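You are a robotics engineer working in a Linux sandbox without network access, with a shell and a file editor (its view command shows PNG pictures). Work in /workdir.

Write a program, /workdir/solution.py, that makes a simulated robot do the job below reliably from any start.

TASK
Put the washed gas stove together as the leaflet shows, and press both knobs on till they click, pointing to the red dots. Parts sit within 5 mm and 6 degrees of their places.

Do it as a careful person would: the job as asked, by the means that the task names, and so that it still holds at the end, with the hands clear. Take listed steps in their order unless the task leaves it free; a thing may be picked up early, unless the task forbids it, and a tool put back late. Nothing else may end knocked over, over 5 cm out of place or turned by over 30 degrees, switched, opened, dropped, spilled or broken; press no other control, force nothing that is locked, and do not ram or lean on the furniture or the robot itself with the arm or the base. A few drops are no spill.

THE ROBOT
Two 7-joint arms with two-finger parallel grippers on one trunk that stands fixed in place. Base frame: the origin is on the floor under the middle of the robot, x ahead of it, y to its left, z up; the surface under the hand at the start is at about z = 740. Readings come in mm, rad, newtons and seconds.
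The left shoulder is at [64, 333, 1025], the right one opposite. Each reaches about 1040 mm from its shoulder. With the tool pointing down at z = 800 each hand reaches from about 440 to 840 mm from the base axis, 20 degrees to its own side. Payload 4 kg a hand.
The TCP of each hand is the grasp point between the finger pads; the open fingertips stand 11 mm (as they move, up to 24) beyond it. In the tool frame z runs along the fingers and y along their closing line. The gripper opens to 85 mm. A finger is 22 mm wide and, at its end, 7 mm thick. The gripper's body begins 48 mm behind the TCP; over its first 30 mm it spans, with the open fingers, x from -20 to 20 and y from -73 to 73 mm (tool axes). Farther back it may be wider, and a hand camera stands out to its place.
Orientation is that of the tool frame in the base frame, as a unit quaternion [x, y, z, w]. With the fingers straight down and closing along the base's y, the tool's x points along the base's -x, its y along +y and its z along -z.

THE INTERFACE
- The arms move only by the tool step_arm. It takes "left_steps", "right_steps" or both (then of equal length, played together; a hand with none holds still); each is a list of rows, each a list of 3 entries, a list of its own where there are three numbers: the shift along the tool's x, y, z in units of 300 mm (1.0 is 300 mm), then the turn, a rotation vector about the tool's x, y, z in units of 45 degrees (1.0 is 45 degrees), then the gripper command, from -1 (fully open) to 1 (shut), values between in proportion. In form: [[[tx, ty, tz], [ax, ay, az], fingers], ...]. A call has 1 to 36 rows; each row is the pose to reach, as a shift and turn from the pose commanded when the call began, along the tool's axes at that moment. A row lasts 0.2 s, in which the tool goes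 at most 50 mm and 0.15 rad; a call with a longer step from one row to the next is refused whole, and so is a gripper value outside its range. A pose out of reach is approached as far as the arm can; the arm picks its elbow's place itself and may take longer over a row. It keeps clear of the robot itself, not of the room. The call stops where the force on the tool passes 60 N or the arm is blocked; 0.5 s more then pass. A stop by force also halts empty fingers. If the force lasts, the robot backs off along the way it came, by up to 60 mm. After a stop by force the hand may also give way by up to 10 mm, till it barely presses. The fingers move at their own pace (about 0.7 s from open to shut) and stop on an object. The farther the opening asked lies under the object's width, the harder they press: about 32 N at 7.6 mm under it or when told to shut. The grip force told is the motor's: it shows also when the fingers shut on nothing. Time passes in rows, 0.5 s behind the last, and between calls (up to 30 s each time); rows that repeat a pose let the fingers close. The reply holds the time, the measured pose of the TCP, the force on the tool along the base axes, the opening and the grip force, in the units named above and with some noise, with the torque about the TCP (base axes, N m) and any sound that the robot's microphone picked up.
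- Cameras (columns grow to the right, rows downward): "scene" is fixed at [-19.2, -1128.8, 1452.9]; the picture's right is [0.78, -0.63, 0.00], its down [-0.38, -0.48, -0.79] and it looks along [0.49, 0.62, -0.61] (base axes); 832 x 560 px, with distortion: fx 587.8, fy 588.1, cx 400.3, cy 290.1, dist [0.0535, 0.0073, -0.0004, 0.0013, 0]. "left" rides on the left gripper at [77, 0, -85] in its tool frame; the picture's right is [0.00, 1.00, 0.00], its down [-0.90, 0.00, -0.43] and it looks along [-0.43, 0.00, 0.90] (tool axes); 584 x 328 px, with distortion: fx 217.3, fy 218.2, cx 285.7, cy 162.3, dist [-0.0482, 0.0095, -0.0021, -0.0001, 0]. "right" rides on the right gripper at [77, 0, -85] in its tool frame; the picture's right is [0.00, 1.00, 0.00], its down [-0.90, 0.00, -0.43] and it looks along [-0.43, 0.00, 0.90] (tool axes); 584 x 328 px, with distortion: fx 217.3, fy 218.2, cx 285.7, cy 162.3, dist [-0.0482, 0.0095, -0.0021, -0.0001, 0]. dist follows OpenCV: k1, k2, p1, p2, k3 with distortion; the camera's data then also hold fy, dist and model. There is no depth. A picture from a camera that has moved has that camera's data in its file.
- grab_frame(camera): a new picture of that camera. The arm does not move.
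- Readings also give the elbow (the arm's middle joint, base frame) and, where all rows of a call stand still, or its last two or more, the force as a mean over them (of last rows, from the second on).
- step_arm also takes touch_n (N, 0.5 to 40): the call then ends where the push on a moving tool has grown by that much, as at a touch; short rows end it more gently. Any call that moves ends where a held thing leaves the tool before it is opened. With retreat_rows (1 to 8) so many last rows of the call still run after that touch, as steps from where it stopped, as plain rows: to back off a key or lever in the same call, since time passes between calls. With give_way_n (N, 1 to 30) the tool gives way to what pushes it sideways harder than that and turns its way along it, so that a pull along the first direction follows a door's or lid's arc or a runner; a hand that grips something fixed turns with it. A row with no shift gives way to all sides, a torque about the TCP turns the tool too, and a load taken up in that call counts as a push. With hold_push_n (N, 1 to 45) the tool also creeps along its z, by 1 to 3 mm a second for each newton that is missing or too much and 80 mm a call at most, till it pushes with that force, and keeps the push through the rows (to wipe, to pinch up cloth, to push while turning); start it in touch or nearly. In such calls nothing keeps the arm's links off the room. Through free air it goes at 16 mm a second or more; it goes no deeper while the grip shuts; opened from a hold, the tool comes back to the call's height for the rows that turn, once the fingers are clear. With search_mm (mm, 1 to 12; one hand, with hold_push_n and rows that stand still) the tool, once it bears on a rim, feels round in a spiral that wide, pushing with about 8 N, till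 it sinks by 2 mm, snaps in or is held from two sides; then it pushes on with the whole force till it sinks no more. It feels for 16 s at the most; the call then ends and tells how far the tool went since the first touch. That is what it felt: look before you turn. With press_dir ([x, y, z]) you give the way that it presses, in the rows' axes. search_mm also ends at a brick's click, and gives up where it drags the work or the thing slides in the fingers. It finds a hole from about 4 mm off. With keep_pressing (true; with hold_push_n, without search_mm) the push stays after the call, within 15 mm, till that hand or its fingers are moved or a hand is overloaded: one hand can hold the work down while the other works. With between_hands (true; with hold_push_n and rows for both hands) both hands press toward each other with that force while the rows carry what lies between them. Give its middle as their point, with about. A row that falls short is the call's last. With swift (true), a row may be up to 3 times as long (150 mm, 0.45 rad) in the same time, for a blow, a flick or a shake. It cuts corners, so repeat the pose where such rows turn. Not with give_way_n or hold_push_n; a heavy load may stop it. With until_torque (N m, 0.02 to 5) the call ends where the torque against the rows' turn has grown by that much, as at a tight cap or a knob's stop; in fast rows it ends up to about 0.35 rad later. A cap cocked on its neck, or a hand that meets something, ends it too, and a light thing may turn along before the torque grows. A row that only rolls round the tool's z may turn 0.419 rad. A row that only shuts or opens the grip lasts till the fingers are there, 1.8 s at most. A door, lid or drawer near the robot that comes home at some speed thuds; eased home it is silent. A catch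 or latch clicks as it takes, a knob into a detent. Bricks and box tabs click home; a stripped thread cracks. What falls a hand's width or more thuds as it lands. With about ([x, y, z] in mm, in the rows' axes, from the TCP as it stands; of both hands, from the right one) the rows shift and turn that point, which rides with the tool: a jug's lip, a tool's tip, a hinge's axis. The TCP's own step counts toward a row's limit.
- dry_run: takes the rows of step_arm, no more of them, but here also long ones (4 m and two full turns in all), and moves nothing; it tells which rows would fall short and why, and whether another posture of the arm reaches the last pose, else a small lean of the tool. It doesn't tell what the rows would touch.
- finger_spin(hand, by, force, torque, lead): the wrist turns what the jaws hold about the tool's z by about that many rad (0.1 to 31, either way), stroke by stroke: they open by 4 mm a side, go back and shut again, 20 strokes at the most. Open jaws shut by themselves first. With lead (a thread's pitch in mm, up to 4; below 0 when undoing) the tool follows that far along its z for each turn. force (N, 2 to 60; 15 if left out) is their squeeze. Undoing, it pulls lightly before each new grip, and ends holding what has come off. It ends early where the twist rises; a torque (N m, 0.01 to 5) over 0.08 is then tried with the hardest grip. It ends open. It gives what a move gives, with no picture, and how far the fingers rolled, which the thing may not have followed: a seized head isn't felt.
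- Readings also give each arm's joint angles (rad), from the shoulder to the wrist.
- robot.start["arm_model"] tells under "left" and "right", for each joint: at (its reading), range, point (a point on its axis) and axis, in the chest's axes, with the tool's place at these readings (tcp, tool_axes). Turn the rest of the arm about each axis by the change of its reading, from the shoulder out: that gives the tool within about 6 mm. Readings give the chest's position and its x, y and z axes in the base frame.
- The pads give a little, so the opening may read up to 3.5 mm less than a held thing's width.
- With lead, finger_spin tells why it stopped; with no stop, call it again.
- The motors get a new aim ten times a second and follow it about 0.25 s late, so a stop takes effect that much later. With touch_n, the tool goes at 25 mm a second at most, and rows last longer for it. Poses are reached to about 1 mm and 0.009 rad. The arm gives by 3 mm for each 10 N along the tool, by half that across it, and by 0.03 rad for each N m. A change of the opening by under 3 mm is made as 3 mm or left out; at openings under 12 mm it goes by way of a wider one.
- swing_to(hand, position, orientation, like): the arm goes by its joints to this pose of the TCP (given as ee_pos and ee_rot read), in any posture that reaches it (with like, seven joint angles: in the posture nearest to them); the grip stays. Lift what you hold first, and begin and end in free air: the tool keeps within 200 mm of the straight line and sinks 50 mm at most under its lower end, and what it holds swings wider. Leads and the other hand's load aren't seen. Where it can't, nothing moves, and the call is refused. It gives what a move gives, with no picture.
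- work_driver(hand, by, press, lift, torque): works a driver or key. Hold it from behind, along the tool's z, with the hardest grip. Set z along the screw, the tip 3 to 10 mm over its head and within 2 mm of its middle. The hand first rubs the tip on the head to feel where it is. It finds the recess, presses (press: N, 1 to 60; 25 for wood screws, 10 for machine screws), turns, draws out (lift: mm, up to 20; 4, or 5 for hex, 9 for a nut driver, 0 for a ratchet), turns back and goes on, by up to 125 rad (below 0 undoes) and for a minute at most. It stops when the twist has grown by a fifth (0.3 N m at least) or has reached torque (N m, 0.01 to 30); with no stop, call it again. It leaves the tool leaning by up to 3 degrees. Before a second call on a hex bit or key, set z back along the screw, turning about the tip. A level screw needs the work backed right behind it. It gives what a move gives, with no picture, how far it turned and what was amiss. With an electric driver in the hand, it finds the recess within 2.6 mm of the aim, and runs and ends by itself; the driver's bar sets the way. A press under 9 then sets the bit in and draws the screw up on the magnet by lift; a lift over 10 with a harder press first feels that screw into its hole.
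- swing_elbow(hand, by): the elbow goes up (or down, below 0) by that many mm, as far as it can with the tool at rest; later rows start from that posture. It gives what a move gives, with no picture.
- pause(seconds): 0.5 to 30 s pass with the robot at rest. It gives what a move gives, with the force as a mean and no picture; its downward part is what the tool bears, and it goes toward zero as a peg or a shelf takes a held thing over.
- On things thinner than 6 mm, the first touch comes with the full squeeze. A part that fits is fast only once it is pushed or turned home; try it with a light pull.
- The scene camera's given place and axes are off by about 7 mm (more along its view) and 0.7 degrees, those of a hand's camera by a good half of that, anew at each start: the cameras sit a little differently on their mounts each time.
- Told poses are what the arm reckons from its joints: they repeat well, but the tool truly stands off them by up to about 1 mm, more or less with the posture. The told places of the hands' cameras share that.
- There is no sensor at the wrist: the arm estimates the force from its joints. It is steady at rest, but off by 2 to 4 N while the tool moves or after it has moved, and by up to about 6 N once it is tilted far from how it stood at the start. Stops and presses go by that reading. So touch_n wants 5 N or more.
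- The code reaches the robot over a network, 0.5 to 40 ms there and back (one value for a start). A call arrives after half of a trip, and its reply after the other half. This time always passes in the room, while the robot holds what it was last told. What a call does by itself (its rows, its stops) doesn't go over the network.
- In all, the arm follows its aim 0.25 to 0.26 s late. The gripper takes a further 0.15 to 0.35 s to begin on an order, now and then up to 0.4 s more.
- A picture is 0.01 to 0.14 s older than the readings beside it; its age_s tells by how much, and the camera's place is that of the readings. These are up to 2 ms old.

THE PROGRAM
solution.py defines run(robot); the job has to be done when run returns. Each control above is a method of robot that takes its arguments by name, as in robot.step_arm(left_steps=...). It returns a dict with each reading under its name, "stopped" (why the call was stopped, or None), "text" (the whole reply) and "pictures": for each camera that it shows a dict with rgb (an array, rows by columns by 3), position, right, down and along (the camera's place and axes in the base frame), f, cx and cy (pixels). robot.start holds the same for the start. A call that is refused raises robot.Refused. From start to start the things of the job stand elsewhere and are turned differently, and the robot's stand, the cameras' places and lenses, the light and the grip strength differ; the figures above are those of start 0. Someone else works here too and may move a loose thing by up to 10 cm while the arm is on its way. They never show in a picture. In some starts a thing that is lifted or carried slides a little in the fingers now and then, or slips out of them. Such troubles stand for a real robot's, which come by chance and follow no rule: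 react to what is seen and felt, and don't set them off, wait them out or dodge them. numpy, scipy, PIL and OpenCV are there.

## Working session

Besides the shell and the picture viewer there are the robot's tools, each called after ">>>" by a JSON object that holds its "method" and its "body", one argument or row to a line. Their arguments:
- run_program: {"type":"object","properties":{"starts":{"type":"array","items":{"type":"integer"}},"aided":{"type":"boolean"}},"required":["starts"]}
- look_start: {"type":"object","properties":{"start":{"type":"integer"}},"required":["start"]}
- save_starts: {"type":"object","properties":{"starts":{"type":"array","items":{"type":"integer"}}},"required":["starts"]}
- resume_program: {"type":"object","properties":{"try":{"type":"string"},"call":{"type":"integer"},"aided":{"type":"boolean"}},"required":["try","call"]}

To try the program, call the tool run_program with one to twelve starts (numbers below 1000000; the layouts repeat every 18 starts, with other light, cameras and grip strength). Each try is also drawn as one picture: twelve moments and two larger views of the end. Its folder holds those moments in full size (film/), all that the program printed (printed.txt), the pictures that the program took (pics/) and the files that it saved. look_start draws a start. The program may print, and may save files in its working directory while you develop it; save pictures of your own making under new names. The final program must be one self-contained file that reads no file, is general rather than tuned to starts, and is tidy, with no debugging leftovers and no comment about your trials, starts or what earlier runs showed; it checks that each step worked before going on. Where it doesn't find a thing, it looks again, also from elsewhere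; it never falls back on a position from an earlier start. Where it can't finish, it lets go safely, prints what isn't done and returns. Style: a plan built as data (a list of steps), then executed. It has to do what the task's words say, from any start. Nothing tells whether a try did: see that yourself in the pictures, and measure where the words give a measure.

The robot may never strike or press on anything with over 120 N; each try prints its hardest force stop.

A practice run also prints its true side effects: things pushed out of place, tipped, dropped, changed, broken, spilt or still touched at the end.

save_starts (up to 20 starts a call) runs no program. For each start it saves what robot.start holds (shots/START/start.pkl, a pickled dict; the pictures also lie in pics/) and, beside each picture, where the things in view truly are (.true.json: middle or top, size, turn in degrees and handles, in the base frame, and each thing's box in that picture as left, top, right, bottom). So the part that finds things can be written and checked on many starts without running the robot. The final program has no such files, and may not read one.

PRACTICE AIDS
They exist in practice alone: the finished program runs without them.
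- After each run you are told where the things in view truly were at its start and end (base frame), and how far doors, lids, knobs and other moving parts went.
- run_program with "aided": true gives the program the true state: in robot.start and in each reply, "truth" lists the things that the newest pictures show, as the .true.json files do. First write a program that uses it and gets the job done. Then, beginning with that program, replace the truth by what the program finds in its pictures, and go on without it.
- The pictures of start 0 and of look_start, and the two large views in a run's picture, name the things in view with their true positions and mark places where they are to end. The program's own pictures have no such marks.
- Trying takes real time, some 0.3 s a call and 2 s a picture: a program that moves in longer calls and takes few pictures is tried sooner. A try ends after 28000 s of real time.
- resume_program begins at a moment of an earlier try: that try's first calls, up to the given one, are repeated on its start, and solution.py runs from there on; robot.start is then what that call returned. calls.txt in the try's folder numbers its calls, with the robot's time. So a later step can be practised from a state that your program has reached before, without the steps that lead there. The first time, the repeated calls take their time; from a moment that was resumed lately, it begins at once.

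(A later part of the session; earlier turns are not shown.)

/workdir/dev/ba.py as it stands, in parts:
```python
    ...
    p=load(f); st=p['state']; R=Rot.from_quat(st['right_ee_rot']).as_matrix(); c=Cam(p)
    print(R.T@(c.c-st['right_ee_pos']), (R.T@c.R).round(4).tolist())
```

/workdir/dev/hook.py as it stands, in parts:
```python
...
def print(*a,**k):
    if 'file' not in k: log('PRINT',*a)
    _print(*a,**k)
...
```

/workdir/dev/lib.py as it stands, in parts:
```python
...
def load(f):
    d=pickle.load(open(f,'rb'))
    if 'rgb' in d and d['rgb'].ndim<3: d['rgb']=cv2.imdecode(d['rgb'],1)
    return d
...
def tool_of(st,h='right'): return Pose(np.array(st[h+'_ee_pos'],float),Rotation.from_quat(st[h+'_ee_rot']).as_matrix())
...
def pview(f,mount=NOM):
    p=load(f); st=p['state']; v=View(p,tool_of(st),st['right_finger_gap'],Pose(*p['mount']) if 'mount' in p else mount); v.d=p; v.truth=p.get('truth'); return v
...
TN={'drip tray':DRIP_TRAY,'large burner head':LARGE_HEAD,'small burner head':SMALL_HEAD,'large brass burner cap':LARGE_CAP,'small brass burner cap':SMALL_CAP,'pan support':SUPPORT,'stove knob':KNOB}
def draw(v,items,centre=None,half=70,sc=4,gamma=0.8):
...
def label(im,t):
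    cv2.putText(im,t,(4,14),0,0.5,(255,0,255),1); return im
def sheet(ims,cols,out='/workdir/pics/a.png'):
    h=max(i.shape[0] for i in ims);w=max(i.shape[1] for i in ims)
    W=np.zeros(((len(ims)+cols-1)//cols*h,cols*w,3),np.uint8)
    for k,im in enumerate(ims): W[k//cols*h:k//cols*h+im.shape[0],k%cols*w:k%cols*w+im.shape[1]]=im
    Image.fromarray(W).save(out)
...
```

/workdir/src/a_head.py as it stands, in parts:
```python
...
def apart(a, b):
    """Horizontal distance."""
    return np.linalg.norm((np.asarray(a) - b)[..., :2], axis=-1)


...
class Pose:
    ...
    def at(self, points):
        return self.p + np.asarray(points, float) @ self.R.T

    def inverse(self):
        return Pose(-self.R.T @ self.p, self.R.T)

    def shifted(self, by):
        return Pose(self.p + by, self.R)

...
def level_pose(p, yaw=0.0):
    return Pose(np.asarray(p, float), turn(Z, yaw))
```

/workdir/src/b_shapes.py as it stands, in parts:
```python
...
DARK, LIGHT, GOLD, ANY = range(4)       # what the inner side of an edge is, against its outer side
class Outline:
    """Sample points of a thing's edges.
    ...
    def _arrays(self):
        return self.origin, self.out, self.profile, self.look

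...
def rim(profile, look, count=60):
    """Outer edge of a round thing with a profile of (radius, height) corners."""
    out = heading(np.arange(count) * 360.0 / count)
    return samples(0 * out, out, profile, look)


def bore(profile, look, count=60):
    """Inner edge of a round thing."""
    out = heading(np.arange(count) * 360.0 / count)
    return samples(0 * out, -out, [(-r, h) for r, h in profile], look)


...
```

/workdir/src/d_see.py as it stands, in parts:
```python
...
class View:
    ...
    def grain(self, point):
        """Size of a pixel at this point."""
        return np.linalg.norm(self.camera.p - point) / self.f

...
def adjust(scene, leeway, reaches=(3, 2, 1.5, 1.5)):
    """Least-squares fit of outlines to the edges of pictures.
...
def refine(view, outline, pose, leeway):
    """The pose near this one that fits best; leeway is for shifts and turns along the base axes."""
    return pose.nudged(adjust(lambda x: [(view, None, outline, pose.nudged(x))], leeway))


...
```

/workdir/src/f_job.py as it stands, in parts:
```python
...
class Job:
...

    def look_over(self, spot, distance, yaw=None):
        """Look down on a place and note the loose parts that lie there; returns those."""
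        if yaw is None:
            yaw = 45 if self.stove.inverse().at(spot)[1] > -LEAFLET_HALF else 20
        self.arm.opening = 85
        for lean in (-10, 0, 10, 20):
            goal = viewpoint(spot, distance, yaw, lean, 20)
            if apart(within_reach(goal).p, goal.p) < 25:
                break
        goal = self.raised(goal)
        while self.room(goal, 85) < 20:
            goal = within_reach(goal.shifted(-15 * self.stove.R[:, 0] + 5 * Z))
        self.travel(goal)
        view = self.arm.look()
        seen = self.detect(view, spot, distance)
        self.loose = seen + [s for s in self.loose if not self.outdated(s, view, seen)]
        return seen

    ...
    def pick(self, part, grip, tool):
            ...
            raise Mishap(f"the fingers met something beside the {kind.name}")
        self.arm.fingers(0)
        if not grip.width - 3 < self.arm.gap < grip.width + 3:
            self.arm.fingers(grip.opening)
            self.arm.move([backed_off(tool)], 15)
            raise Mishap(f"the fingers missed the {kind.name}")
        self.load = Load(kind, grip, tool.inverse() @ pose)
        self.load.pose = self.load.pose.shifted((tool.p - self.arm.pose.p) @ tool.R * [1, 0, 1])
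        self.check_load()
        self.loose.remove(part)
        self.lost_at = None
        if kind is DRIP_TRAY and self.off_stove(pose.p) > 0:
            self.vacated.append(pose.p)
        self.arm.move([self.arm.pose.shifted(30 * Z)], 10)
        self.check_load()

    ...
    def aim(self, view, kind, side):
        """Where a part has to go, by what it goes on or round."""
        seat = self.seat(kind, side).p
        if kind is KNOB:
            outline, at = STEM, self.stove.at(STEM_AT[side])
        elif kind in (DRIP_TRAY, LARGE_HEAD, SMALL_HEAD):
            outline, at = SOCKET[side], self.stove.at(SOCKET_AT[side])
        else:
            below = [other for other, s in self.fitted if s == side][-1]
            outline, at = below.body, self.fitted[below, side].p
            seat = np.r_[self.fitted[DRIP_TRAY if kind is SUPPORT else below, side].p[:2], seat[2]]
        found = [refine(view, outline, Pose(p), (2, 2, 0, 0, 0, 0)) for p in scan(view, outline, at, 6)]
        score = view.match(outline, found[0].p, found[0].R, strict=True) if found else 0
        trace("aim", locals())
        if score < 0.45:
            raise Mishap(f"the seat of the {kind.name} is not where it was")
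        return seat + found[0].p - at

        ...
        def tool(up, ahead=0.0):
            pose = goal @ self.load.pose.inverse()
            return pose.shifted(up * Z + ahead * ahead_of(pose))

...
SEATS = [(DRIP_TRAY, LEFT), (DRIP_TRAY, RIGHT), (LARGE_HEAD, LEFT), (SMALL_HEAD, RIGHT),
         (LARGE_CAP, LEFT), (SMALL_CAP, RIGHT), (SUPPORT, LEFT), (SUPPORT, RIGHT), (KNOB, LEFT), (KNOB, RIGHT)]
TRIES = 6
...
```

```bash
cd /workdir; for s in 0 2 4; do echo == $s; grep -E '<<<<|PRINT|heard/stop|search|press|seat|down' runs/013_start$s/log.txt | sed 's/np.float64//g; s/array//g; s/stopped in row//; s/(right hand): the force on the tool changed/T/' | cut -c1-170; done
```

```text
== 0
   54 p012  load drip tray gap 5.2 true-est(tool) [-0.3  2.3 -0.3] tilt 0 est 0  <<<<
   57 p013  load drip tray gap 5.2 true-est(tool) [1.  2.6 1.4] tilt 2 est 0  <<<<
   60 p014  load drip tray gap 5.2 true-est(tool) [0.3 2.4 1.7] tilt 2 est 0  <<<<
   62 p015  load drip tray gap 5.2 true-est(tool) [0.4 2.1 1.2] tilt 3 est 0  <<<<
   63 p016  load drip tray gap 5.2 true-est(tool) [0.3 2.9 1.6] tilt 2 est 0  <<<<
   66 p016  down [ 0.1 -0.1 -0.2] [1.2, 1.1, 0.5]  8 T None yaw 46
   71 p017  seat ('0.72', ([ 1.2,  3.1, -2.2]), (-0.0), 'true-est [-2.4 -0.8  2.3] tilt 0')
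   85 p020  load drip tray gap 5.2 true-est(tool) [-0.6  2.4 -0.6] tilt 0 est 0  <<<<
   87 p021  load drip tray gap 5.2 true-est(tool) [ 0.1  2.5 -0.2] tilt 0 est 0  <<<<
   91 p022  load drip tray gap 5.2 true-est(tool) [0.3 2.4 0.6] tilt 1 est 0  <<<<
   93 p023  load drip tray gap 5.2 true-est(tool) [0.5 2.2 0.7] tilt 1 est 0  <<<<
   97 p024  load drip tray gap 5.2 true-est(tool) [ 0.7  2.7 -0. ] tilt 1 est 0  <<<<
   99 p024  down [ 0.8 -0.   0.4] [1.1, 2.1, 1.0]  8 T None yaw 16
  104 p025  seat ('0.61', ([ 1.8,  2.7, -2.2]), (0.0), 'true-est [-1.7  0.6  2.4] tilt 0')
  140 p033  down [-0.1 -0.  -0.1] [0.1, 1.0, 0.3]  7 T None yaw 30
  145 p034  seat ('0.85', ([-0.8, -0.3,  0.2]), (-0.0), 'true-est [-0.4  0.6 -0.1] tilt 0')
  175 p041  down [-0.   0.1  0.3] [1.2, 0.0, -0.6]  7 T None yaw 45
  180 p042  seat ('0.87', ([-1.1,  0.6,  0.8]), (-0.0), 'true-est [ 1.2  0.7 -0.7] tilt 0')
  210 p049  down [0.8 0.4 1.4] [1.6, 1.9, -0.3]  5 T None yaw 15
  215 p050  seat ('0.79', ([1.2, 1. , 0. ]), (-0.0), 'true-est [-1.3  0.3  0.1] tilt 0')
  244 p057  down [ 0.2 -0.8  0.1] [1.5, 1.5, 0.1]  6 T None yaw 45
  249 p058  seat ('0.77', ([-0.3,  0.6, -0.2]), (-0.0), 'true-est [-0.5 -0.3  0.3] tilt 0')
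  278 p065  down [-0.  -0.2  0.5] [-0.3, -0.8, -3.8]  9 T None yaw 135
  283 p066  seat ('0.63', ([0.2, 2.9, 0.1]), (45.2), 'true-est [-0.3  0.4  0.5] tilt 0')
  316 p074  down [ 0.5 -0.2  0.7] [0.8, 2.4, -2.1]  9 T None yaw 45
  322 p075  seat ('0.63', ([1.8, 2.3, 0.4]), (45.0), 'true-est [0.3 1.1 0.2] tilt 0')
  375 p087  down [0.1 0.1 9.8] [1.1, 1.3, 0.5]  5 T None yaw 0
  382 p087  search [-0.7 -1.6  2.1] [1.0, 2.3, -0.4]  5 (right hand): it sank and bears again, or i None yaw 1
  384 p087   heard/stop snap None [ 352.3 -297.   856.8]
  384 p087  press [ 352.3 -297.   856.8] [-3.6, 5.4, 25.0] snap
  389 p087 PRINT fit the knob on the left: the arm fell short of its goal
  404 p090   heard/stop pop None [ 352.7 -296.   886.7]
  413 p094  down [ 0.1 -0.5  1.9] [0.6, 1.3, 0.5]  7 T None yaw -0
  415 p094   heard/stop snap None [ 352.2 -296.1  856.6]
  415 p094  press [ 352.2 -296.1  856.6] [-4.4, 0.7, 27.1] snap
  419 p094 PRINT fit the knob on the left: the arm fell short of its goal
  434 p097   heard/stop pop None [ 352.3 -296.6  886.9]
  443 p101  down [-0.1 -0.4  1.8] [1.1, 1.2, 2.0]  7 T None yaw 0
  446 p101   heard/stop snap None [ 352.  -296.4  856.5]
  446 p101  press [ 352.  -296.4  856.5] [-2.2, 1.7, 26.0] snap
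  450 p101 PRINT fit the knob on the left: the arm fell short of its goal
  465 p104   heard/stop pop None [ 352.8 -296.1  885.6]
  472 p108  down [ 0.1 -0.3  0.5] [1.5, 0.9, -0.3]  8 T None yaw 0
  475 p108   heard/stop snap None [ 353.  -296.4  855.9]
  475 p108  press [ 353.  -296.4  855.9] [-4.8, 2.8, 25.7] snap
  479 p108 PRINT fit the knob on the left: the arm fell short of its goal
  494 p111   heard/stop pop None [ 352.3 -296.2  885.6]
  508 p116  down [ 0.1 -0.1  0.9] [1.5, -0.1, 0.8]  8 T None yaw 0
  510 p116   heard/stop snap None [ 352.2 -296.1  855.8]
  510 p116  press [ 352.2 -296.1  855.8] [-2.2, 1.2, 24.5] snap
  515 p116 PRINT fit the knob on the left: the arm fell short of its goal
  529 p119   heard/stop pop None [ 352.6 -296.1  886.4]
  539 p123  down [ 0.3 -0.2  1.2] [1.3, 2.8, 0.9]  7 T None yaw 0
  542 p123   heard/stop snap None [ 352.4 -296.4  856. ]
  542 p123  press [ 352.4 -296.4  856. ] [-3.4, 1.5, 25.4] snap
  548 p124  seat ('0.94', ([0.2, 0.6, 0.4]), (-0.0), 'true-est [-0.6  0.  -0.3] tilt 0')
  600 p136  down [ 0.4  0.2 11.6] [2.8, 1.2, 0.3]  4 T None yaw 0
  603 p136  search [ 0.2 -0.3  3.3] [-1.4, 2.8, -0.5]  5 (right hand): it sank and bears again, or i None yaw 0
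  605 p136   heard/stop snap None [ 351.5 -386.4  857.3]
  605 p136  press [ 351.5 -386.4  857.3] [-2.1, 3.3, 24.0] snap
  609 p136 PRINT fit the knob on the right: the arm fell short of its goal
  624 p139   heard/stop pop None [ 352.1 -386.8  885.9]
  634 p143  down [ 0.1 -0.   1.2] [1.2, 0.8, 1.3]  8 T None yaw 0
  636 p143   heard/stop snap None [ 352.3 -386.4  856.1]
  636 p143  press [ 352.3 -386.4  856.1] [-1.3, 3.6, 25.7] snap
  640 p143 PRINT fit the knob on the right: the arm fell short of its goal
  655 p146   heard/stop pop None [ 353.  -386.2  887.1]
  670 p151  down [-0.2  0.1  1.7] [0.3, 1.3, -0.5]  7 T None yaw -0
  672 p151   heard/stop snap None [ 352.9 -386.6  856.7]
  672 p151  press [ 352.9 -386.6  856.7] [-3.9, 3.2, 26.7] snap
  676 p151 PRINT fit the knob on the right: the arm fell short of its goal
  691 p154   heard/stop pop None [ 352.5 -387.1  886.6]
  698 p158  down [-0.1 -0.3  1.9] [-0.1, 1.1, -0.4]  7 T None yaw 0
  701 p158   heard/stop snap None [ 352.  -386.2  856.4]
  701 p158  press [ 352.  -386.2  856.4] [-4.5, 1.7, 24.9] snap
  705 p158 PRINT fit the knob on the right: the arm fell short of its goal
  720 p161   heard/stop pop None [ 352.4 -385.8  886.5]
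  728 p165  down [-0.6 -0.   1.6] [1.3, 4.7, 2.0]  7 T None yaw 0
  730 p165   heard/stop snap None [ 352.1 -386.5  856.1]
  730 p165  press [ 352.1 -386.5  856.1] [-4.2, 4.2, 23.8] snap
  735 p165 PRINT fit the knob on the right: the arm fell short of its goal
  749 p168   heard/stop pop None [ 352.8 -386.8  885.8]
  760 p172  down [-0.   0.1  0.5] [0.4, 1.6, -0.9]  7 T None yaw 0
  762 p172   heard/stop snap None [ 352.2 -386.3  855.9]
  762 p172  press [ 352.2 -386.3  855.9] [-4.1, 4.1, 26.3] snap
  767 p172 PRINT fit the knob on the right: the arm fell short of its goal
  769 p172 PRINT Not done: fit the knob on the right
== 2
   56 p012  load drip tray gap 5.3 true-est(tool) [0.7 2.6 0.7] tilt 0 est 0  <<<<
   58 p013  load drip tray gap 5.3 true-est(tool) [0.8 2.1 0.3] tilt 0 est 0  <<<<
   66 p016  load drip tray gap 5.3 true-est(tool) [-0.6  2.1  0.1] tilt 1 est 0  <<<<
   68 p016  down [-0.5 -0.1 -0.2] [0.6, -0.8, 2.3]  8 T None yaw 45
   73 p017  seat ('0.68', ([-1. ,  2.9, -1.4]), (0.0), 'true-est [-0.9 -1.9  1. ] tilt 0')
   92 p019 PRINT fit the drip tray on the right: the fingers missed the drip tray
  111 p024  load drip tray gap 5.3 true-est(tool) [-1.1  2.1  2. ] tilt 1 est 0  <<<<
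  112 p025  load drip tray gap 5.3 true-est(tool) [-0.6  2.5  1.6] tilt 1 est 0  <<<<
  117 p026  load drip tray gap 5.3 true-est(tool) [-1.2  2.6  1.3] tilt 1 est 0  <<<<
  119 p026  down [-0.1  0.   1.2] [0.8, 0.1, 1.3]  8 T None yaw 15
  124 p027  seat ('0.59', ([ 1.5,  3.1, -1.5]), (-0.0), 'true-est [-1.  -1.1  1.1] tilt 0')
  155 p034  down [ 0.8 -0.1 -0. ] [0.2, 0.6, 1.9]  7 T None yaw 15
  160 p035  seat ('0.88', ([ 0.4,  0.2, -0.1]), (-0.0), 'true-est [ 0.7 -0.2 -0.3] tilt 0')
  191 p042  down [ 0.  -0.1  0.2] [1.0, 0.6, 2.0]  7 T None yaw 45
  196 p043  seat ('0.85', ([-0.1,  0.7,  0.2]), (-0.0), 'true-est [ 0.6  0.3 -0.6] tilt 0')
  227 p050  down [ 0.  -0.2  0.7] [1.2, 0.4, 1.9]  5 T None yaw 15
  232 p051  seat ('0.82', ([ 1.8,  0.6, -0.6]), (0.0), 'true-est [-1.7 -0.6  0.2] tilt 0')
  247 p055  load small burner cap gap 47.9 true-est(tool) [-0.5  0.2  2.1] tilt 0 est 0  <<<<
  263 p058  down [ 0.1 -0.1  1. ] [1.3, 0.1, 2.3]  6 T None yaw 45
  268 p059  seat ('0.74', ([ 0.6,  2. , -0.4]), (0.0), 'true-est [-0.1 -1.   0. ] tilt 0')
  301 p067  down [-0.2 -0.1  0.5] [0.4, 0.1, -1.1]  8 T None yaw 135
  306 p068  seat ('0.41', ([-5. ,  5.1, -2.2]), (44.8), 'true-est [ 2.2 -2.   2.3] tilt 0')
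  306 p068 PRINT fit the pan support on the left: the pan support does not show on its seat
  314 p070 PRINT fit the pan support on the left: the pan support is no longer where it was
  323 p072 PRINT fit the pan support on the left: the pan support is no longer where it was
  332 p074 PRINT fit the pan support on the left: the pan support is no longer where it was
  340 p076 PRINT fit the pan support on the left: the pan support is no longer where it was
  349 p078 PRINT fit the pan support on the left: the pan support is no longer where it was
  354 p078 PRINT Not done: fit the pan support on the left; fit the pan support on the right; fit the knob on the left; fit the knob on the right
== 4
   56 p012  load drip tray gap 5.2 true-est(tool) [-0.1  2.4 -1.1] tilt 0 est 0  <<<<
   58 p013  load drip tray gap 5.2 true-est(tool) [-0.   2.7  0.2] tilt 1 est 0  <<<<
   62 p014  load drip tray gap 5.2 true-est(tool) [-0.6  2.1  0.8] tilt 2 est 0  <<<<
   63 p015  load drip tray gap 5.2 true-est(tool) [-0.2  2.8  0.8] tilt 2 est 0  <<<<
   70 p016  down [ 0.1  0.1 -0.1] [-0.3, 0.1, 2.5]  8 T None yaw 45
   75 p017  seat ('0.77', ([ 1.1,  2.7, -2.3]), (-0.0), 'true-est [-2.  -0.6  2.6] tilt 0')
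   91 p021  load drip tray gap 5.2 true-est(tool) [ 0.6 -2.2  0.2] tilt 1 est 0  <<<<
   92 p021   heard/stop None  4 (right hand): the held thing left the tool; the commanded pose is now the measured one [ 467.6 -736.4  880.7]
   92 p021 PRINT fit the drip tray on the right: the arm was stopped:  4 (right hand): the held thing left the tool; the commanded pose is now the measured one
  106 p024  load drip tray gap 5.2 true-est(tool) [-1.1  2.2  0.4] tilt 0 est 0  <<<<
  108 p025  load drip tray gap 5.2 true-est(tool) [-1.3  2.4 -0.3] tilt 0 est 0  <<<<
  112 p026  load drip tray gap 5.2 true-est(tool) [-1.   2.3 -0.1] tilt 0 est 0  <<<<
  118 p028  load drip tray gap 5.2 true-est(tool) [-0.7  2.8  0.9] tilt 0 est 0  <<<<
  120 p028  down [ 0.4 -0.3  1.1] [-0.5, 0.4, 2.4]  8 T None yaw 15
  125 p029  seat ('0.64', ([ 2.6,  2. , -2.5]), (-0.0), 'true-est [-1.8  0.1  2.8] tilt 0')
  156 p036  down [ 0.6 -0.1 -0.2] [-1.4, 0.2, 1.1]  7 T None yaw 15
  161 p037  seat ('0.89', ([-0.3, -0.2,  0.6]), (-0.0), 'true-est [ 0.4  0.3 -0.3] tilt 0')
  189 p044  down [ 0.5  0.  -0.1] [-0.6, -0.3, 1.4]  7 T None yaw 45
  194 p045  seat ('0.88', ([-0.2, -0.7,  0.8]), (0.0), 'true-est [-0.1  0.8 -0.5] tilt 0')
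  207 p048  load large burner cap gap 58.4 true-est(tool) [-0.7  0.1  2.4] tilt 0 est 0  <<<<
  209 p049  load large burner cap gap 58.4 true-est(tool) [-1.3  0.1  2.5] tilt 0 est 0  <<<<
  216 p050  load large burner cap gap 58.4 true-est(tool) [-0.1  0.1  2.4] tilt 1 est 0  <<<<
  217 p051  load large burner cap gap 58.4 true-est(tool) [-1.   0.3  2.1] tilt 1 est 0  <<<<
  219 p052  load large burner cap gap 58.4 true-est(tool) [-1.1 -0.1  3. ] tilt 1 est 0  <<<<
  221 p052  down [0.2 0.5 2.3] [-0.8, -0.8, 0.9]  5 T None yaw 15
  226 p053  seat ('0.85', ([ 2.4,  1.6, -0.2]), (0.0), 'true-est [-1.3 -0.5  0.5] tilt 0')
  256 p060  down [0.2 0.5 1.1] [-1.0, -0.1, 1.1]  6 T None yaw 46
  261 p061  seat ('0.80', ([ 0.2,  0.1, -0.1]), (-0.0), 'true-est [-0.4 -0.   0.3] tilt 0')
  282 p066  load pan support gap 4.0 true-est(tool) [-0.8 -0.2  2.4] tilt 2 est 0 dyaw 1 <<<<
  292 p069  load pan support gap 4.0 true-est(tool) [-0.5  0.1  2.4] tilt 2 est 0 dyaw -0 <<<<
  296 p070  load pan support gap 4.0 true-est(tool) [-0.5 -0.   2.3] tilt 2 est 0 dyaw -0 <<<<
  299 p070  down [-0.1  0.8  1.1] [1.0, 0.2, -1.0]  9 T None yaw 135
  304 p071  seat ('0.37', ([-4.4,  4.3, -1.7]), (43.3), 'true-est [ 4.4 -1.2  2.4] tilt 0')
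  304 p071 PRINT fit the pan support on the left: the pan support does not show on its seat
  329 p078  down [0.6 0.4 0.5] [-0.4, 0.1, 4.9] None None yaw 135
  334 p079  seat ('0.41', ([-1.4,  6. , -3.7]), (47.1), 'true-est [ 0.5 -2.9  4.5] tilt 0')
  334 p079 PRINT fit the pan support on the left: the pan support does not show on its seat
  359 p086  down [-0.   0.   0.5] [0.7, -0.3, -0.9]  9 T None yaw 135
  365 p087  seat ('0.60', ([-0.6,  2.6,  0.4]), (45.1), 'true-est [-0.3 -0.4  0.3] tilt 0')
  393 p094  down [ 0.3 -0.2  0.6] [0.5, 0.1, -1.0]  8 T None yaw 135
  398 p095  seat ('0.65', ([1.6, 1.2, 0.3]), (45.0), 'true-est [ 0.1 -0.1  0.4] tilt 0')
  454 p107  down [-0.3 -0.4  1.9] [-0.1, 0.7, 0.8]  7 T None yaw -0
  456 p107   heard/stop snap None [ 402.1 -296.1  857.7]
  456 p107  press [ 402.1 -296.1  857.7] [-5.6, 1.0, 27.1] snap
  460 p107 PRINT fit the knob on the left: the arm fell short of its goal
  475 p110   heard/stop pop None [ 402.7 -295.2  886.4]
  485 p114  down [-0.1 -0.   1.5] [-0.4, 0.2, 1.6]  7 T None yaw 0
  488 p114   heard/stop snap None [ 402.7 -295.9  856.6]
  488 p114  press [ 402.7 -295.9  856.6] [-5.0, -0.4, 25.7] snap
  492 p114 PRINT fit the knob on the left: the arm fell short of its goal
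  506 p117   heard/stop pop None [ 402.2 -295.8  886.5]
  514 p121  down [ 0.2 -0.5  1.7] [0.4, -0.9, 2.8]  7 T None yaw 0
  516 p121   heard/stop snap None [ 402.1 -296.2  856.6]
  516 p121  press [ 402.1 -296.2  856.6] [-4.9, -0.2, 25.9] snap
  520 p121 PRINT fit the knob on the left: the arm fell short of its goal
  535 p124   heard/stop pop None [ 402.  -296.4  887.3]
  543 p128  down [-0.   0.2  2.2] [-1.2, -0.1, 1.6]  7 T None yaw 0
  545 p128   heard/stop snap None [ 402.1 -296.   857.6]
  545 p128  press [ 402.1 -296.   857.6] [-5.6, 0.0, 25.4] snap
  549 p128 PRINT fit the knob on the left: the arm fell short of its goal
  563 p131   heard/stop pop None [ 402.7 -295.5  886.8]
  574 p135  down [ 0.2 -0.   1.6] [-0.9, -0.1, 1.9]  8 T None yaw 0
  576 p135   heard/stop snap None [ 403.  -295.9  857.1]
  576 p135  press [ 403.  -295.9  857.1] [-5.3, 0.2, 25.8] snap
  580 p135 PRINT fit the knob on the left: the arm fell short of its goal
  595 p138   heard/stop pop None [ 402.4 -295.8  886.5]
  597 p140  load knob gap 10.0 true-est(tool) [-0.1  0.2  4.3] tilt 0 est 0 dyaw -0 <<<<
  599 p141  load knob gap 10.0 true-est(tool) [0.2 0.5 4.7] tilt 1 est 0 dyaw -0 <<<<
  603 p142  load knob gap 10.0 true-est(tool) [-0.3  0.2  4.7] tilt 1 est 0 dyaw -0 <<<<
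  605 p142  down [-0.  -0.7  6.3] [-0.7, 0.9, 2.2]  6 T None yaw 0
  612 p142  search [-1.3 -2.   6.3] [-1.3, 0.8, 3.6]  5 (right hand): it sank and bears again, or i None yaw 0
  614 p142 PRINT fit the knob on the left: the knob did not go down on its seat
  618 p143  load knob gap 10.0 true-est(tool) [-0.5  0.4  5. ] tilt 1 est 0 dyaw -0 <<<<
  630 p143 PRINT Not done: fit the knob on the left; fit the knob on the right
```

```bash
cd /workdir && for s in 3 5 6; do echo == $s; grep -E '<<<<|PRINT|left the|search' runs/013_start$s/log.txt | sed 's/np.float64//g; s/array//g; s/stopped in row//; s/(right hand): the force on the tool changed/T/' | cut -c1-150; done; grep -A12 'p046 over' runs/013_start4/log.txt | cut -c1-150;  grep -B6 -A6 'left the' runs/013_start4/log.txt | cut -c1-250; grep -B5 -A5 missed runs/013_start2/log.txt | cut -c1-250
```

```text
== 3
  430 p095 PRINT The stove is put together.
== 5
   58 p013  load drip tray gap 4.8 true-est(tool) [-0.8  2.4  0.6] tilt 0 est 0  <<<<
   91 p019 PRINT fit the drip tray on the right: the fingers missed the drip tray
  106 p023  load drip tray gap 4.8 true-est(tool) [-0.9  2.4  1.1] tilt 0 est 0  <<<<
  113 p026  load drip tray gap 4.8 true-est(tool) [-1.3  2.3  1.4] tilt 0 est 0  <<<<
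  205 p046  load large burner cap gap 58.5 true-est(tool) [-0.4 -0.   2.2] tilt 0 est 0  <<<<
  207 p047  load large burner cap gap 58.5 true-est(tool) [-0.6  0.1  2.5] tilt 0 est 0  <<<<
  215 p048  load large burner cap gap 58.5 true-est(tool) [-0.3 -0.3  2.5] tilt 1 est 0  <<<<
  216 p049  load large burner cap gap 58.5 true-est(tool) [-0.1 -0.4  2.8] tilt 0 est 0  <<<<
  220 p050  load large burner cap gap 58.5 true-est(tool) [-0.7 -0.1  2.8] tilt 0 est 0  <<<<
  327 p075 PRINT fit the pan support on the right: the pan support does not show on its seat
  425 p096 PRINT fit the knob on the left: the arm fell short of its goal
  516 p116 PRINT fit the knob on the right: the arm fell short of its goal
  548 p123 PRINT fit the knob on the right: the arm fell short of its goal
  581 p130 PRINT fit the knob on the right: the arm fell short of its goal
  599 p135  load knob gap 10.1 true-est(tool) [ 0.8 -0.2 -2.2] tilt 0 est 0 dyaw -0 <<<<
  600 p136  load knob gap 10.1 true-est(tool) [ 0.6 -0.6 -2.2] tilt 0 est 0 dyaw -0 <<<<
  605 p137  load knob gap 10.1 true-est(tool) [ 0.1 -0.1 -2.4] tilt 0 est 0 dyaw -0 <<<<
  606 p138  load knob gap 10.1 true-est(tool) [ 0.3  0.4 -2.4] tilt 0 est 0 dyaw -0 <<<<
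  620 p139 PRINT The stove is put together.
== 6
   61 p014  load drip tray gap 4.0 true-est(tool) [-1.8  2.8  3.7] tilt 3 est 0  <<<<
   62 p015  load drip tray gap 4.0 true-est(tool) [-1.5  1.7  4.2] tilt 3 est 0  <<<<
   67 p016  load drip tray gap 4.0 true-est(tool) [-1.6  1.7  3.6] tilt 3 est 0  <<<<
   94 p022  load drip tray gap 5.2 true-est(tool) [ 0.4 -2.2  0.5] tilt 1 est 0  <<<<
   95 p023  load drip tray gap 5.2 true-est(tool) [ 0.5 -2.1  0.4] tilt 1 est 0  <<<<
   97 p024  load drip tray gap 5.2 true-est(tool) [ 0.6 -2.4  0.1] tilt 0 est 0  <<<<
  166 p040  load small burner head gap 45.2 true-est(tool) [-2.  -0.3  0.4] tilt 0 est 0  <<<<
  185 p044  load large burner cap gap 58.8 true-est(tool) [-0.4 -0.2  2.4] tilt 0 est 0  <<<<
  187 p045  load large burner cap gap 58.8 true-est(tool) [-0.2 -0.1  2.5] tilt 0 est 0  <<<<
  195 p046  load large burner cap gap 58.8 true-est(tool) [ 0.1 -0.4  2.5] tilt 0 est 0  <<<<
  196 p047  load large burner cap gap 58.8 true-est(tool) [-0.1 -0.5  2.2] tilt 0 est 0  <<<<
  201 p048  load large burner cap gap 58.8 true-est(tool) [-0.3  0.   2.9] tilt 0 est 0  <<<<
  274 p065 PRINT fit the pan support on the left: the pan support does not show on its seat
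  280 p067 PRINT fit the pan support on the left: the pan support is no longer where it was
  284 p069 PRINT fit the pan support on the left: the pan support is no longer where it was
  315 p077 PRINT fit the pan support on the left: the pan support does not show on its seat
  369 p090  load pan support gap 4.0 true-est(tool) [-1.2 -0.1  5. ] tilt 4 est 0 dyaw -0 <<<<
  371 p091  load pan support gap 4.0 true-est(tool) [-1.2 -0.6  4.2] tilt 4 est 0 dyaw -0 <<<<
  373 p092  load pan support gap 4.0 true-est(tool) [-1.2 -0.2  4.5] tilt 4 est 0 dyaw -0 <<<<
  396 p097  load knob gap 34.4 true-est(tool) [ 1.   0.1 -2.2] tilt 0 est 0 dyaw -1 <<<<
  401 p098  load knob gap 34.4 true-est(tool) [ 1.   0.3 -2.5] tilt 0 est 0 dyaw -1 <<<<
  506 p118  search [-1.3 -0.8  2.1] [0.3, 1.8, 1.4]  5 (right hand): it sank and bears again, or i None yaw 1
  517 p119 PRINT The stove is put together.
  197 p046 over [ 424.9 -810.4  743.9] ['large burner cap 0.96 [ 425. -811.  744.]', 'knob 0.93 [ 638. -845.  744.]', 'pan support 0.71 [ 635. -709.  
  197 p046 grasp large burner cap (array([ 424.6, -810.6,  766.6]), 15, 0)
  207 p048  load large burner cap gap 58.4 true-est(tool) [-0.7  0.1  2.4] tilt 0 est 0  <<<<
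  209 p049  load large burner cap gap 58.4 true-est(tool) [-1.3  0.1  2.5] tilt 0 est 0  <<<<
  216 p050  load large burner cap gap 58.4 true-est(tool) [-0.1  0.1  2.4] tilt 1 est 0  <<<<
  217 p051  load large burner cap gap 58.4 true-est(tool) [-1.   0.3  2.1] tilt 1 est 0  <<<<
  217 p051  aim 0.88 [0.7 0.  0. ]
  219 p052  load large burner cap gap 58.4 true-est(tool) [-1.1 -0.1  3. ] tilt 1 est 0  <<<<
  221 p052  down [0.2 0.5 2.3] [-0.8, -0.8, 0.9] stopped in row 5 (right hand): the force on the tool changed None yaw 15
  226 p053  seat ('0.85', array([ 2.4,  1.6, -0.2]), np.float64(0.0), 'true-est [-1.3 -0.5  0.5] tilt 0')
  230 p054 over [410.9 142.1 743.8] ['small burner cap 0.98 [412. 142. 744.]', 'pan support 0.78 [615.  26. 744.]']
  230 p054 grasp small burner cap (array([411.5, 141.6, 768.8]), 45, 0)
  239 p056  load small burner cap gap 48.0 true-est(tool) [0.  0.3 1. ] tilt 0 est 0  
   70 p016  down [ 0.1  0.1 -0.1] [-0.3, 0.1, 2.5] stopped in row 8 (right hand): the force on the tool changed None yaw 45
   75 p017  seat ('0.77', array([ 1.1,  2.7, -2.3]), np.float64(-0.0), 'true-est [-2.  -0.6  2.6] tilt 0')
   78 p018 over [ 452.5 -677.9  744.9] ['large burner cap 0.99 [ 426. -811.  744.]', 'large burner head 0.92 [ 534. -830.  744.]', 'knob 0.91 [ 639. -845.  744.]', 'drip tray 0.90 [ 452. -677.  744.]', 'pan support 0.59 [ 635. -709.  745.]']
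   78 p018 grasp drip tray (array([ 468.2, -736.6,  776.1]), 15, 0)
   89 p020  load drip tray gap 5.2 true-est(tool) [ 0.7 -1.9 -1.4] tilt 0 est 0  
   91 p021  load drip tray gap 5.2 true-est(tool) [ 0.6 -2.2  0.2] tilt 1 est 0  <<<<
   92 p021   heard/stop None stopped in row 4 (right hand): the held thing left the tool; the commanded pose is now the measured one [ 467.6 -736.4  880.7]
   92 p021 PRINT fit the drip tray on the right: the arm was stopped: stopped in row 4 (right hand): the held thing left the tool; the commanded pose is now the measured one
   93 p022 over [ 451.8 -677.3  743.7] ['large burner cap 0.99 [ 426. -811.  744.]', 'drip tray 0.94 [ 464. -701.  744.]', 'knob 0.91 [ 639. -845.  744.]', 'large burner head 0.91 [ 534. -830.  743.]', 'pan support 0.58 [ 635. -709.  744.]']
   93 p022 grasp drip tray (array([ 447.8, -641.6,  775.9]), 15, 0)
  106 p024  load drip tray gap 5.2 true-est(tool) [-1.1  2.2  0.4] tilt 0 est 0  <<<<
  108 p025  load drip tray gap 5.2 true-est(tool) [-1.3  2.4 -0.3] tilt 0 est 0  <<<<
  112 p026  load drip tray gap 5.2 true-est(tool) [-1.   2.3 -0.1] tilt 0 est 0  <<<<
  113 p027  load drip tray gap 5.2 true-est(tool) [-1.4  1.9  0.5] tilt 0 est 0  
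   66 p016  load drip tray gap 5.3 true-est(tool) [-0.6  2.1  0.1] tilt 1 est 0  <<<<
   68 p016  down [-0.5 -0.1 -0.2] [0.6, -0.8, 2.3] stopped in row 8 (right hand): the force on the tool changed None yaw 45
   73 p017  seat ('0.68', array([-1. ,  2.9, -1.4]), np.float64(0.0), 'true-est [-0.9 -1.9  1. ] tilt 0')
   77 p018 over [ 332.5 -747.4  745.5] ['large burner cap 0.98 [ 358. -882.  744.]', 'drip tray 0.93 [ 331. -748.  745.]', 'pan support 0.75 [ 513. -707.  744.]', 'large burner head 0.70 [ 465. -858.  744.]']
   77 p018 grasp drip tray (array([ 315.6, -688.7,  776.6]), 15, 0)
   92 p019 PRINT fit the drip tray on the right: the fingers missed the drip tray
   94 p020 over [ 331.5 -747.9  744.9] ['large burner cap 0.97 [ 358. -882.  744.]', 'drip tray 0.93 [ 362. -767.  745.]', 'pan support 0.74 [ 513. -707.  744.]', 'large burner head 0.64 [ 466. -858.  744.]']
   94 p020 grasp drip tray (array([ 345.8, -708.3,  776.6]), 15, 0)
  104 p022  load drip tray gap 5.3 true-est(tool) [-0.4  1.7  1.8] tilt 0 est 0  
  106 p023  load drip tray gap 5.3 true-est(tool) [-1.2  1.9  1.5] tilt 0 est 0  
  111 p024  load drip tray gap 5.3 true-est(tool) [-1.1  2.1  2. ] tilt 1 est 0  <<<<
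```

```bash
cd /workdir && cat > dev/ov.py <<'E'
# overlay the model at the true pose: run:pic:kindname[:index]
exec(open('/workdir/dev/lib.py').read())
def true_poses(v,kind):
    out=[]
    for t in v.truth:
        if TN.get(t['name']) is kind:
            c=np.array(t['centre'],float); z=c[2]-kind.height/2
            if abs(z-744)<1.1: z=744.0
            out.append(level_pose([c[0],c[1],z],t['yaw']+90))
    return sorted(out,key=lambda p:apart(p.p,v.tool.p))
if __name__=='__main__':
    ims=[]
    for a in sys.argv[2:]:
        r,i,k=a.split(':'); v=pview(glob.glob(f'/workdir/runs/*{r}/p{int(i):03d}.pkl')[0]); kind=globals()[k]
        P=true_poses(v,kind)[0]; P=refine(v,kind.outline,P,(1,1,0,0,0,1))
        half=int(kind.radius*1.35/v.grain(P.p)); 
        ims.append(label(draw(v,[(kind.outline,P)],P.at(kind.height/2*Z),half,230/half,0.7),a))
    sheet(ims,int(sys.argv[1]))
E
python dev/ov.py 4 13_start4:46:LARGE_CAP 13_start4:47:LARGE_CAP 13_start4:48:LARGE_CAP 13_start4:53:LARGE_CAP 13_start4:31:LARGE_HEAD 13_start4:32:LARGE_HEAD 13_start4:19:DRIP_TRAY 13_start4:20:DRIP_TRAY  13_start4:17:DRIP_TRAY 13_start4:71:SUPPORT 13_start4:103:KNOB 13_start4:104:KNOB
```

```text
(no output)
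```

View /workdir/pics/a.png

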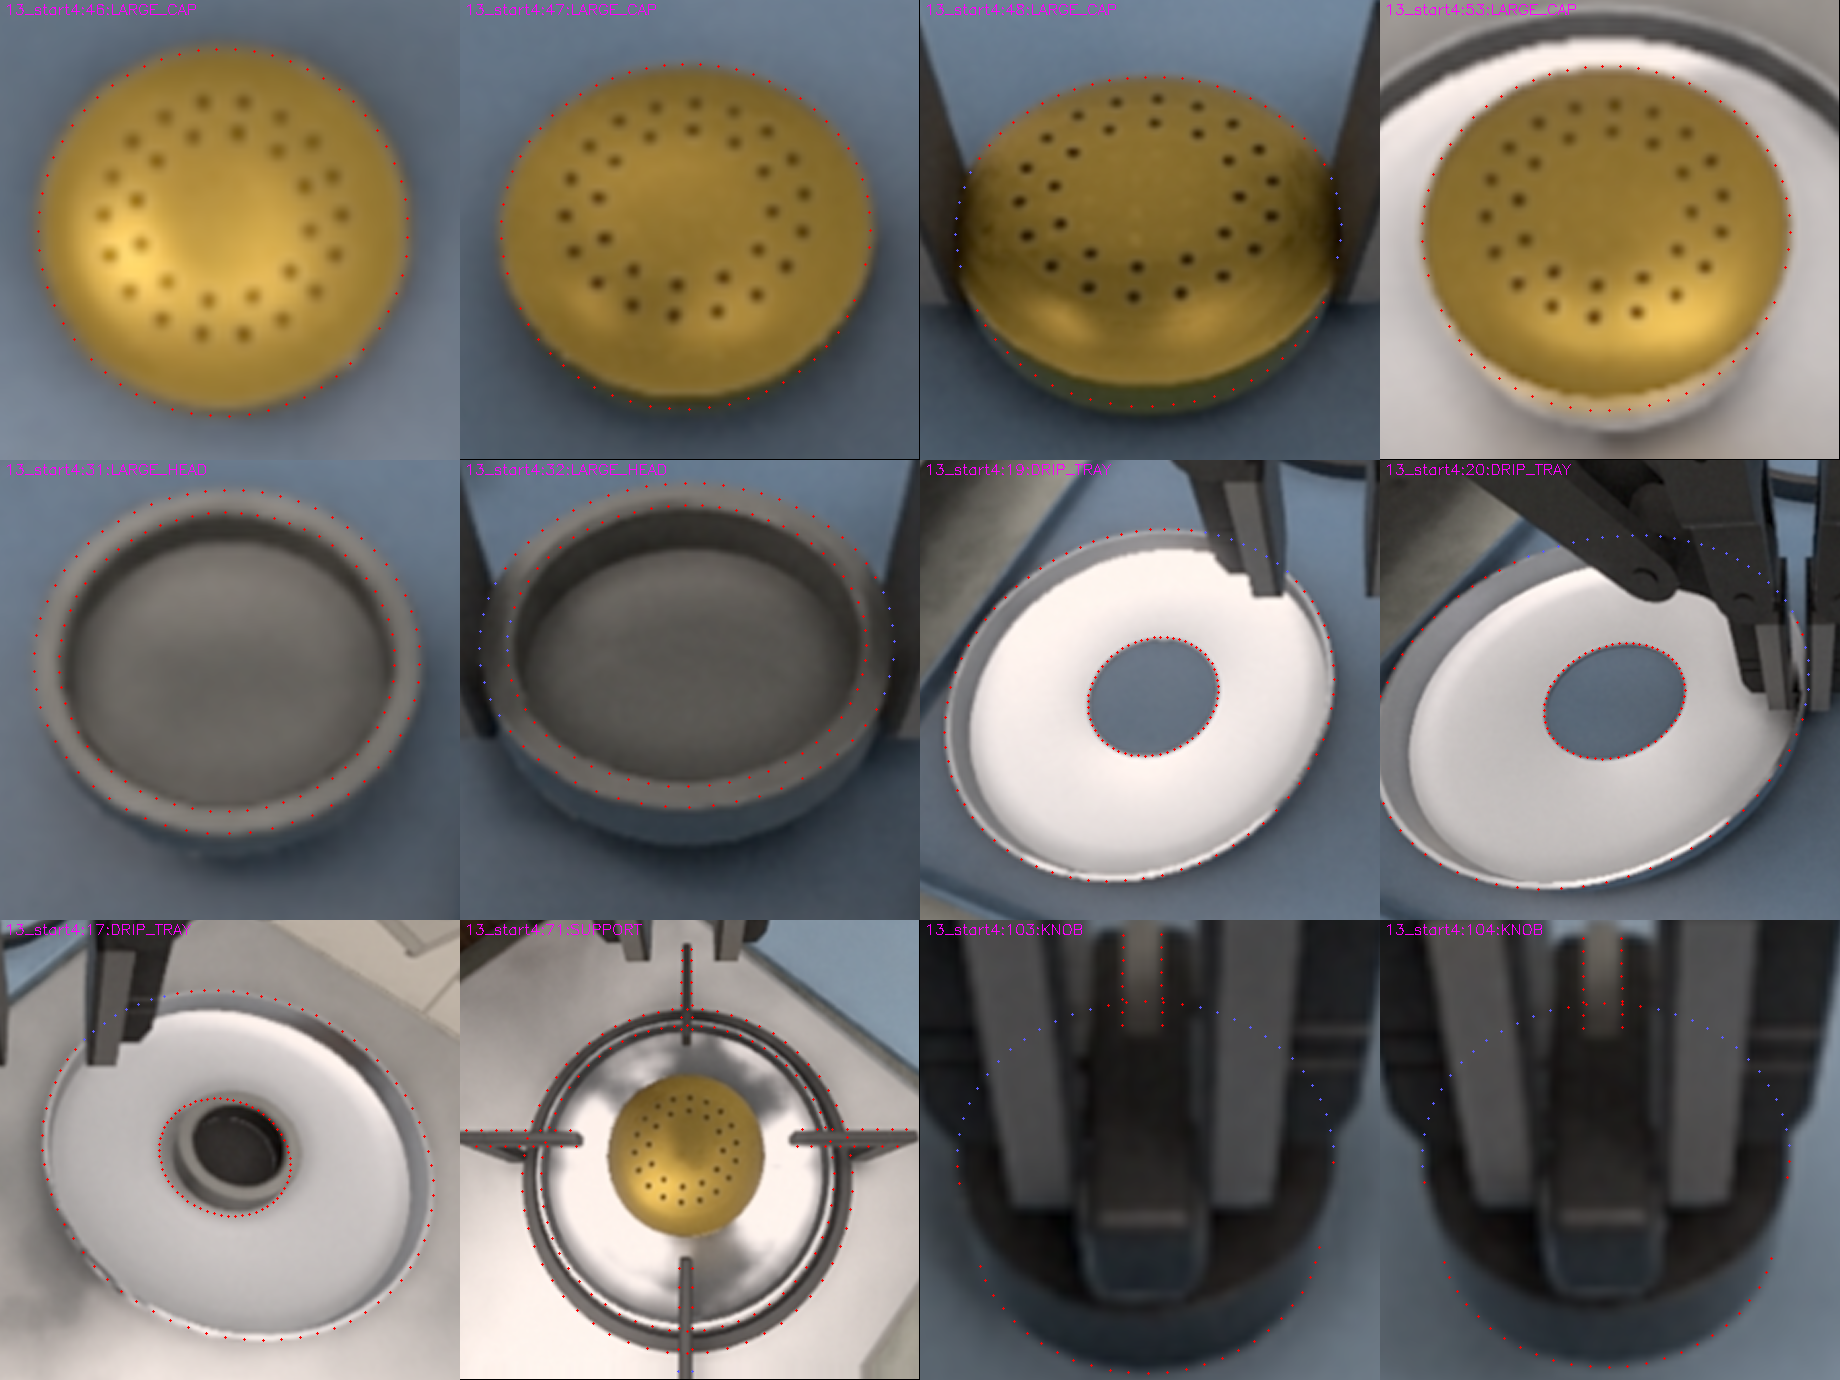

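```bash
cd /workdir && cat > dev/dim.py <<'E'
src=open('/workdir/dev/ov.py').read(); exec(src[:src.index("if __name__")])
C={'LARGE_CAP':[('top',lambda r,h:rim([(r,h),(0.8*29.5,16)],GOLD),29.5,12),('low',lambda r,h:near(rim([(r,h)],GOLD)),29.5,4.5)],
   'SMALL_CAP':[('top',lambda r,h:rim([(r,h),(0.8*24,16)],GOLD),24,12),('low',lambda r,h:near(rim([(r,h)],GOLD)),24,4.5)],
   'LARGE_HEAD':[('out',lambda r,h:rim([(r,h)],ANY),28.1,26),('in',lambda r,h:bore([(r,h)],LIGHT),24.6,25)],
   'SMALL_HEAD':[('out',lambda r,h:rim([(r,h)],ANY),22.6,26),('in',lambda r,h:bore([(r,h)],LIGHT),19.1,25)],
   'DRIP_TRAY':[('out',lambda r,h:rim([(r,h)],ANY),62.3,12.8),('in',lambda r,h:bore([(r,h)],ANY),22.3,1.4)],
   'KNOB':[('out',lambda r,h:rim([(r,h),(r,12)],DARK),17.7,0)]}
def near(o):
    k=o.out@(V.camera.p-PP.p)*1>0.6*apart(V.camera.p,PP.p); return Outline(*(a[k] for a in o._arrays()))
res={}
for f in sorted(glob.glob('/workdir/runs/013_*/p*.pkl')):
    d=pickle.load(open(f,'rb'))
    if d['by'] not in('pick','check_load','look_over'): continue
    V=None
    for name,cs in C.items():
        kind=globals()[name]
        T=[t for t in d['truth'] if TN.get(t['name']) is kind and t['foot_top_z'][0]==744 and t['tilt']==0 and apart(np.array(t['centre']),np.array(d['state']['right_ee_pos']))<(110 if d['by']=='look_over' else 70)]
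        if not T: continue
        V=V or pview(f); PP=true_poses(V,kind)[0]
        for nm,mk,r,h in cs:
            if nm=='low' and d['by']!='check_load': continue
            x=adjust(lambda x:[(V,None,mk(r+x[2],h+x[3]),PP.shifted([x[0],x[1],0]))],(0.3,0.3,0.01 if nm=='low' else 2,3))
            res.setdefault((name,nm,d['by']),[]).append((r+x[2],h+x[3]))
for k in sorted(res): a=np.array(res[k]); print(k,len(a),np.median(a,0),a.std(0))
E
python dev/dim.py
```

```text
('DRIP_TRAY', 'in', 'check_load') 13 [22.4   1.27] [0.1  0.62]
('DRIP_TRAY', 'in', 'look_over') 19 [22.14  1.27] [0.25 1.75]
('DRIP_TRAY', 'in', 'pick') 15 [22.34  1.44] [0.13 0.89]
('DRIP_TRAY', 'out', 'check_load') 13 [62.   12.68] [0.32 0.59]
('DRIP_TRAY', 'out', 'look_over') 19 [62.3 13.8] [1.15 3.72]
('DRIP_TRAY', 'out', 'pick') 15 [62.3  12.53] [0.36 1.06]
('KNOB', 'out', 'check_load') 13 [17.86  0.13] [0.27 0.48]
('KNOB', 'out', 'look_over') 24 [17.73  0.16] [0.3  1.47]
('KNOB', 'out', 'pick') 17 [17.74 -0.18] [0.15 1.23]
('LARGE_CAP', 'low', 'check_load') 6 [29.5  1.9] [0.   0.75]
('LARGE_CAP', 'top', 'check_load') 6 [30.11 13.45] [0.14 0.37]
('LARGE_CAP', 'top', 'look_over') 8 [29.61 11.28] [0.28 2.09]
('LARGE_CAP', 'top', 'pick') 6 [30.3  12.58] [0.27 1.32]
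('LARGE_HEAD', 'in', 'check_load') 6 [24.1  24.29] [0.08 0.41]
('LARGE_HEAD', 'in', 'look_over') 12 [24.95 24.01] [0.14 1.89]
('LARGE_HEAD', 'in', 'pick') 6 [24.54 24.01] [0.11 0.54]
('LARGE_HEAD', 'out', 'check_load') 6 [28.56 25.37] [0.1  0.42]
('LARGE_HEAD', 'out', 'look_over') 12 [27.43 24.02] [1.05 2.84]
('LARGE_HEAD', 'out', 'pick') 6 [28.28 25.31] [0.11 0.62]
('SMALL_CAP', 'low', 'check_load') 5 [24.    6.31] [0.   1.26]
('SMALL_CAP', 'top', 'check_load') 5 [24.12 14.54] [0.08 0.72]
('SMALL_CAP', 'top', 'look_over') 12 [24.21 11.9 ] [0.29 1.58]
('SMALL_CAP', 'top', 'pick') 6 [24.45 13.24] [0.21 0.72]
('SMALL_HEAD', 'in', 'check_load') 6 [18.57 24.71] [0.14 0.7 ]
('SMALL_HEAD', 'in', 'look_over') 12 [19.19 23.84] [0.18 1.09]
('SMALL_HEAD', 'in', 'pick') 6 [18.88 23.63] [0.12 0.79]
('SMALL_HEAD', 'out', 'check_load') 6 [23.03 25.65] [0.13 0.64]
('SMALL_HEAD', 'out', 'look_over') 12 [20.97 22.5 ] [1.11 2.62]
('SMALL_HEAD', 'out', 'pick') 6 [22.76 25.48] [0.12 0.79]
```

```bash
cd /workdir && python - <<'E'
exec(open('dev/lib.py').read())
for f in sorted(glob.glob('runs/013_*/p0[12]*.pkl')):
    d=pickle.load(open(f,'rb'))
    if d['load'] and d['load'][0]=='drip tray':
        T=tool_of(d['state']); t=min((t for t in d['truth'] if t['name']=='drip tray'),key=lambda t:apart(np.array(t['centre']),T.p))
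        if t['foot_top_z'][0]<745: print(f[9:],d['state']['right_finger_gap'],T.inverse().at(t['centre']),d['load'][2][0])
E
grep -n "hold_push\|press" runs/013_start0/calls.txt | head -3; sed -n '/^ *26[0-9] /p' runs/013_start0/calls.txt | cut -c1-200
```

```text
start0/p012.pkl 5.2 [ -0.31 -58.98  25.03] [ -0.06 -61.3   31.8 ]
start0/p020.pkl 5.2 [ -0.43 -58.85  24.32] [  0.17 -61.3   31.41]
start2/p012.pkl 5.3 [  0.65 -58.69  26.31] [ -0.05 -61.3   32.15]
start2/p022.pkl 5.3 [ -0.2  -59.56  26.72] [  0.24 -61.3   31.44]
start3/p012.pkl 5.1 [ -0.21 -59.84  25.74] [ -0.22 -61.3   32.08]
start3/p020.pkl 5.1 [ -0.07 -59.85  25.57] [ -0.35 -61.3   31.97]
start4/p012.pkl 5.2 [ -0.   -58.94  23.26] [  0.06 -61.3   30.87]
start4/p020.pkl 5.2 [ 0.54 59.42 23.7 ] [-0.14 61.3  31.57]
start4/p024.pkl 5.2 [ -0.63 -59.1   25.07] [  0.47 -61.3   31.15]
start5/p012.pkl 4.8 [ -1.07 -59.33  25.66] [  0.05 -61.3   31.31]
start5/p022.pkl 4.8 [ -0.95 -59.43  25.57] [  0.28 -61.3   31.36]
start6/p012.pkl 4.4 [ -0.46 -59.59  26.03] [  0.16 -61.3   31.95]
start6/p020.pkl 5.2 [ 0.38 59.33 26.67] [-0.16 61.3  32.35]
260 371.6 s step_arm
261 371.6 s grab_frame
262 373.2 s step_arm
263 373.3 s grab_frame
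264 374.9 s step_arm
265 381.7 s step_arm
266 384.2 s step_arm
267 387.0 s step_arm
268 388.7 s step_arm
269 391.6 s step_arm
```

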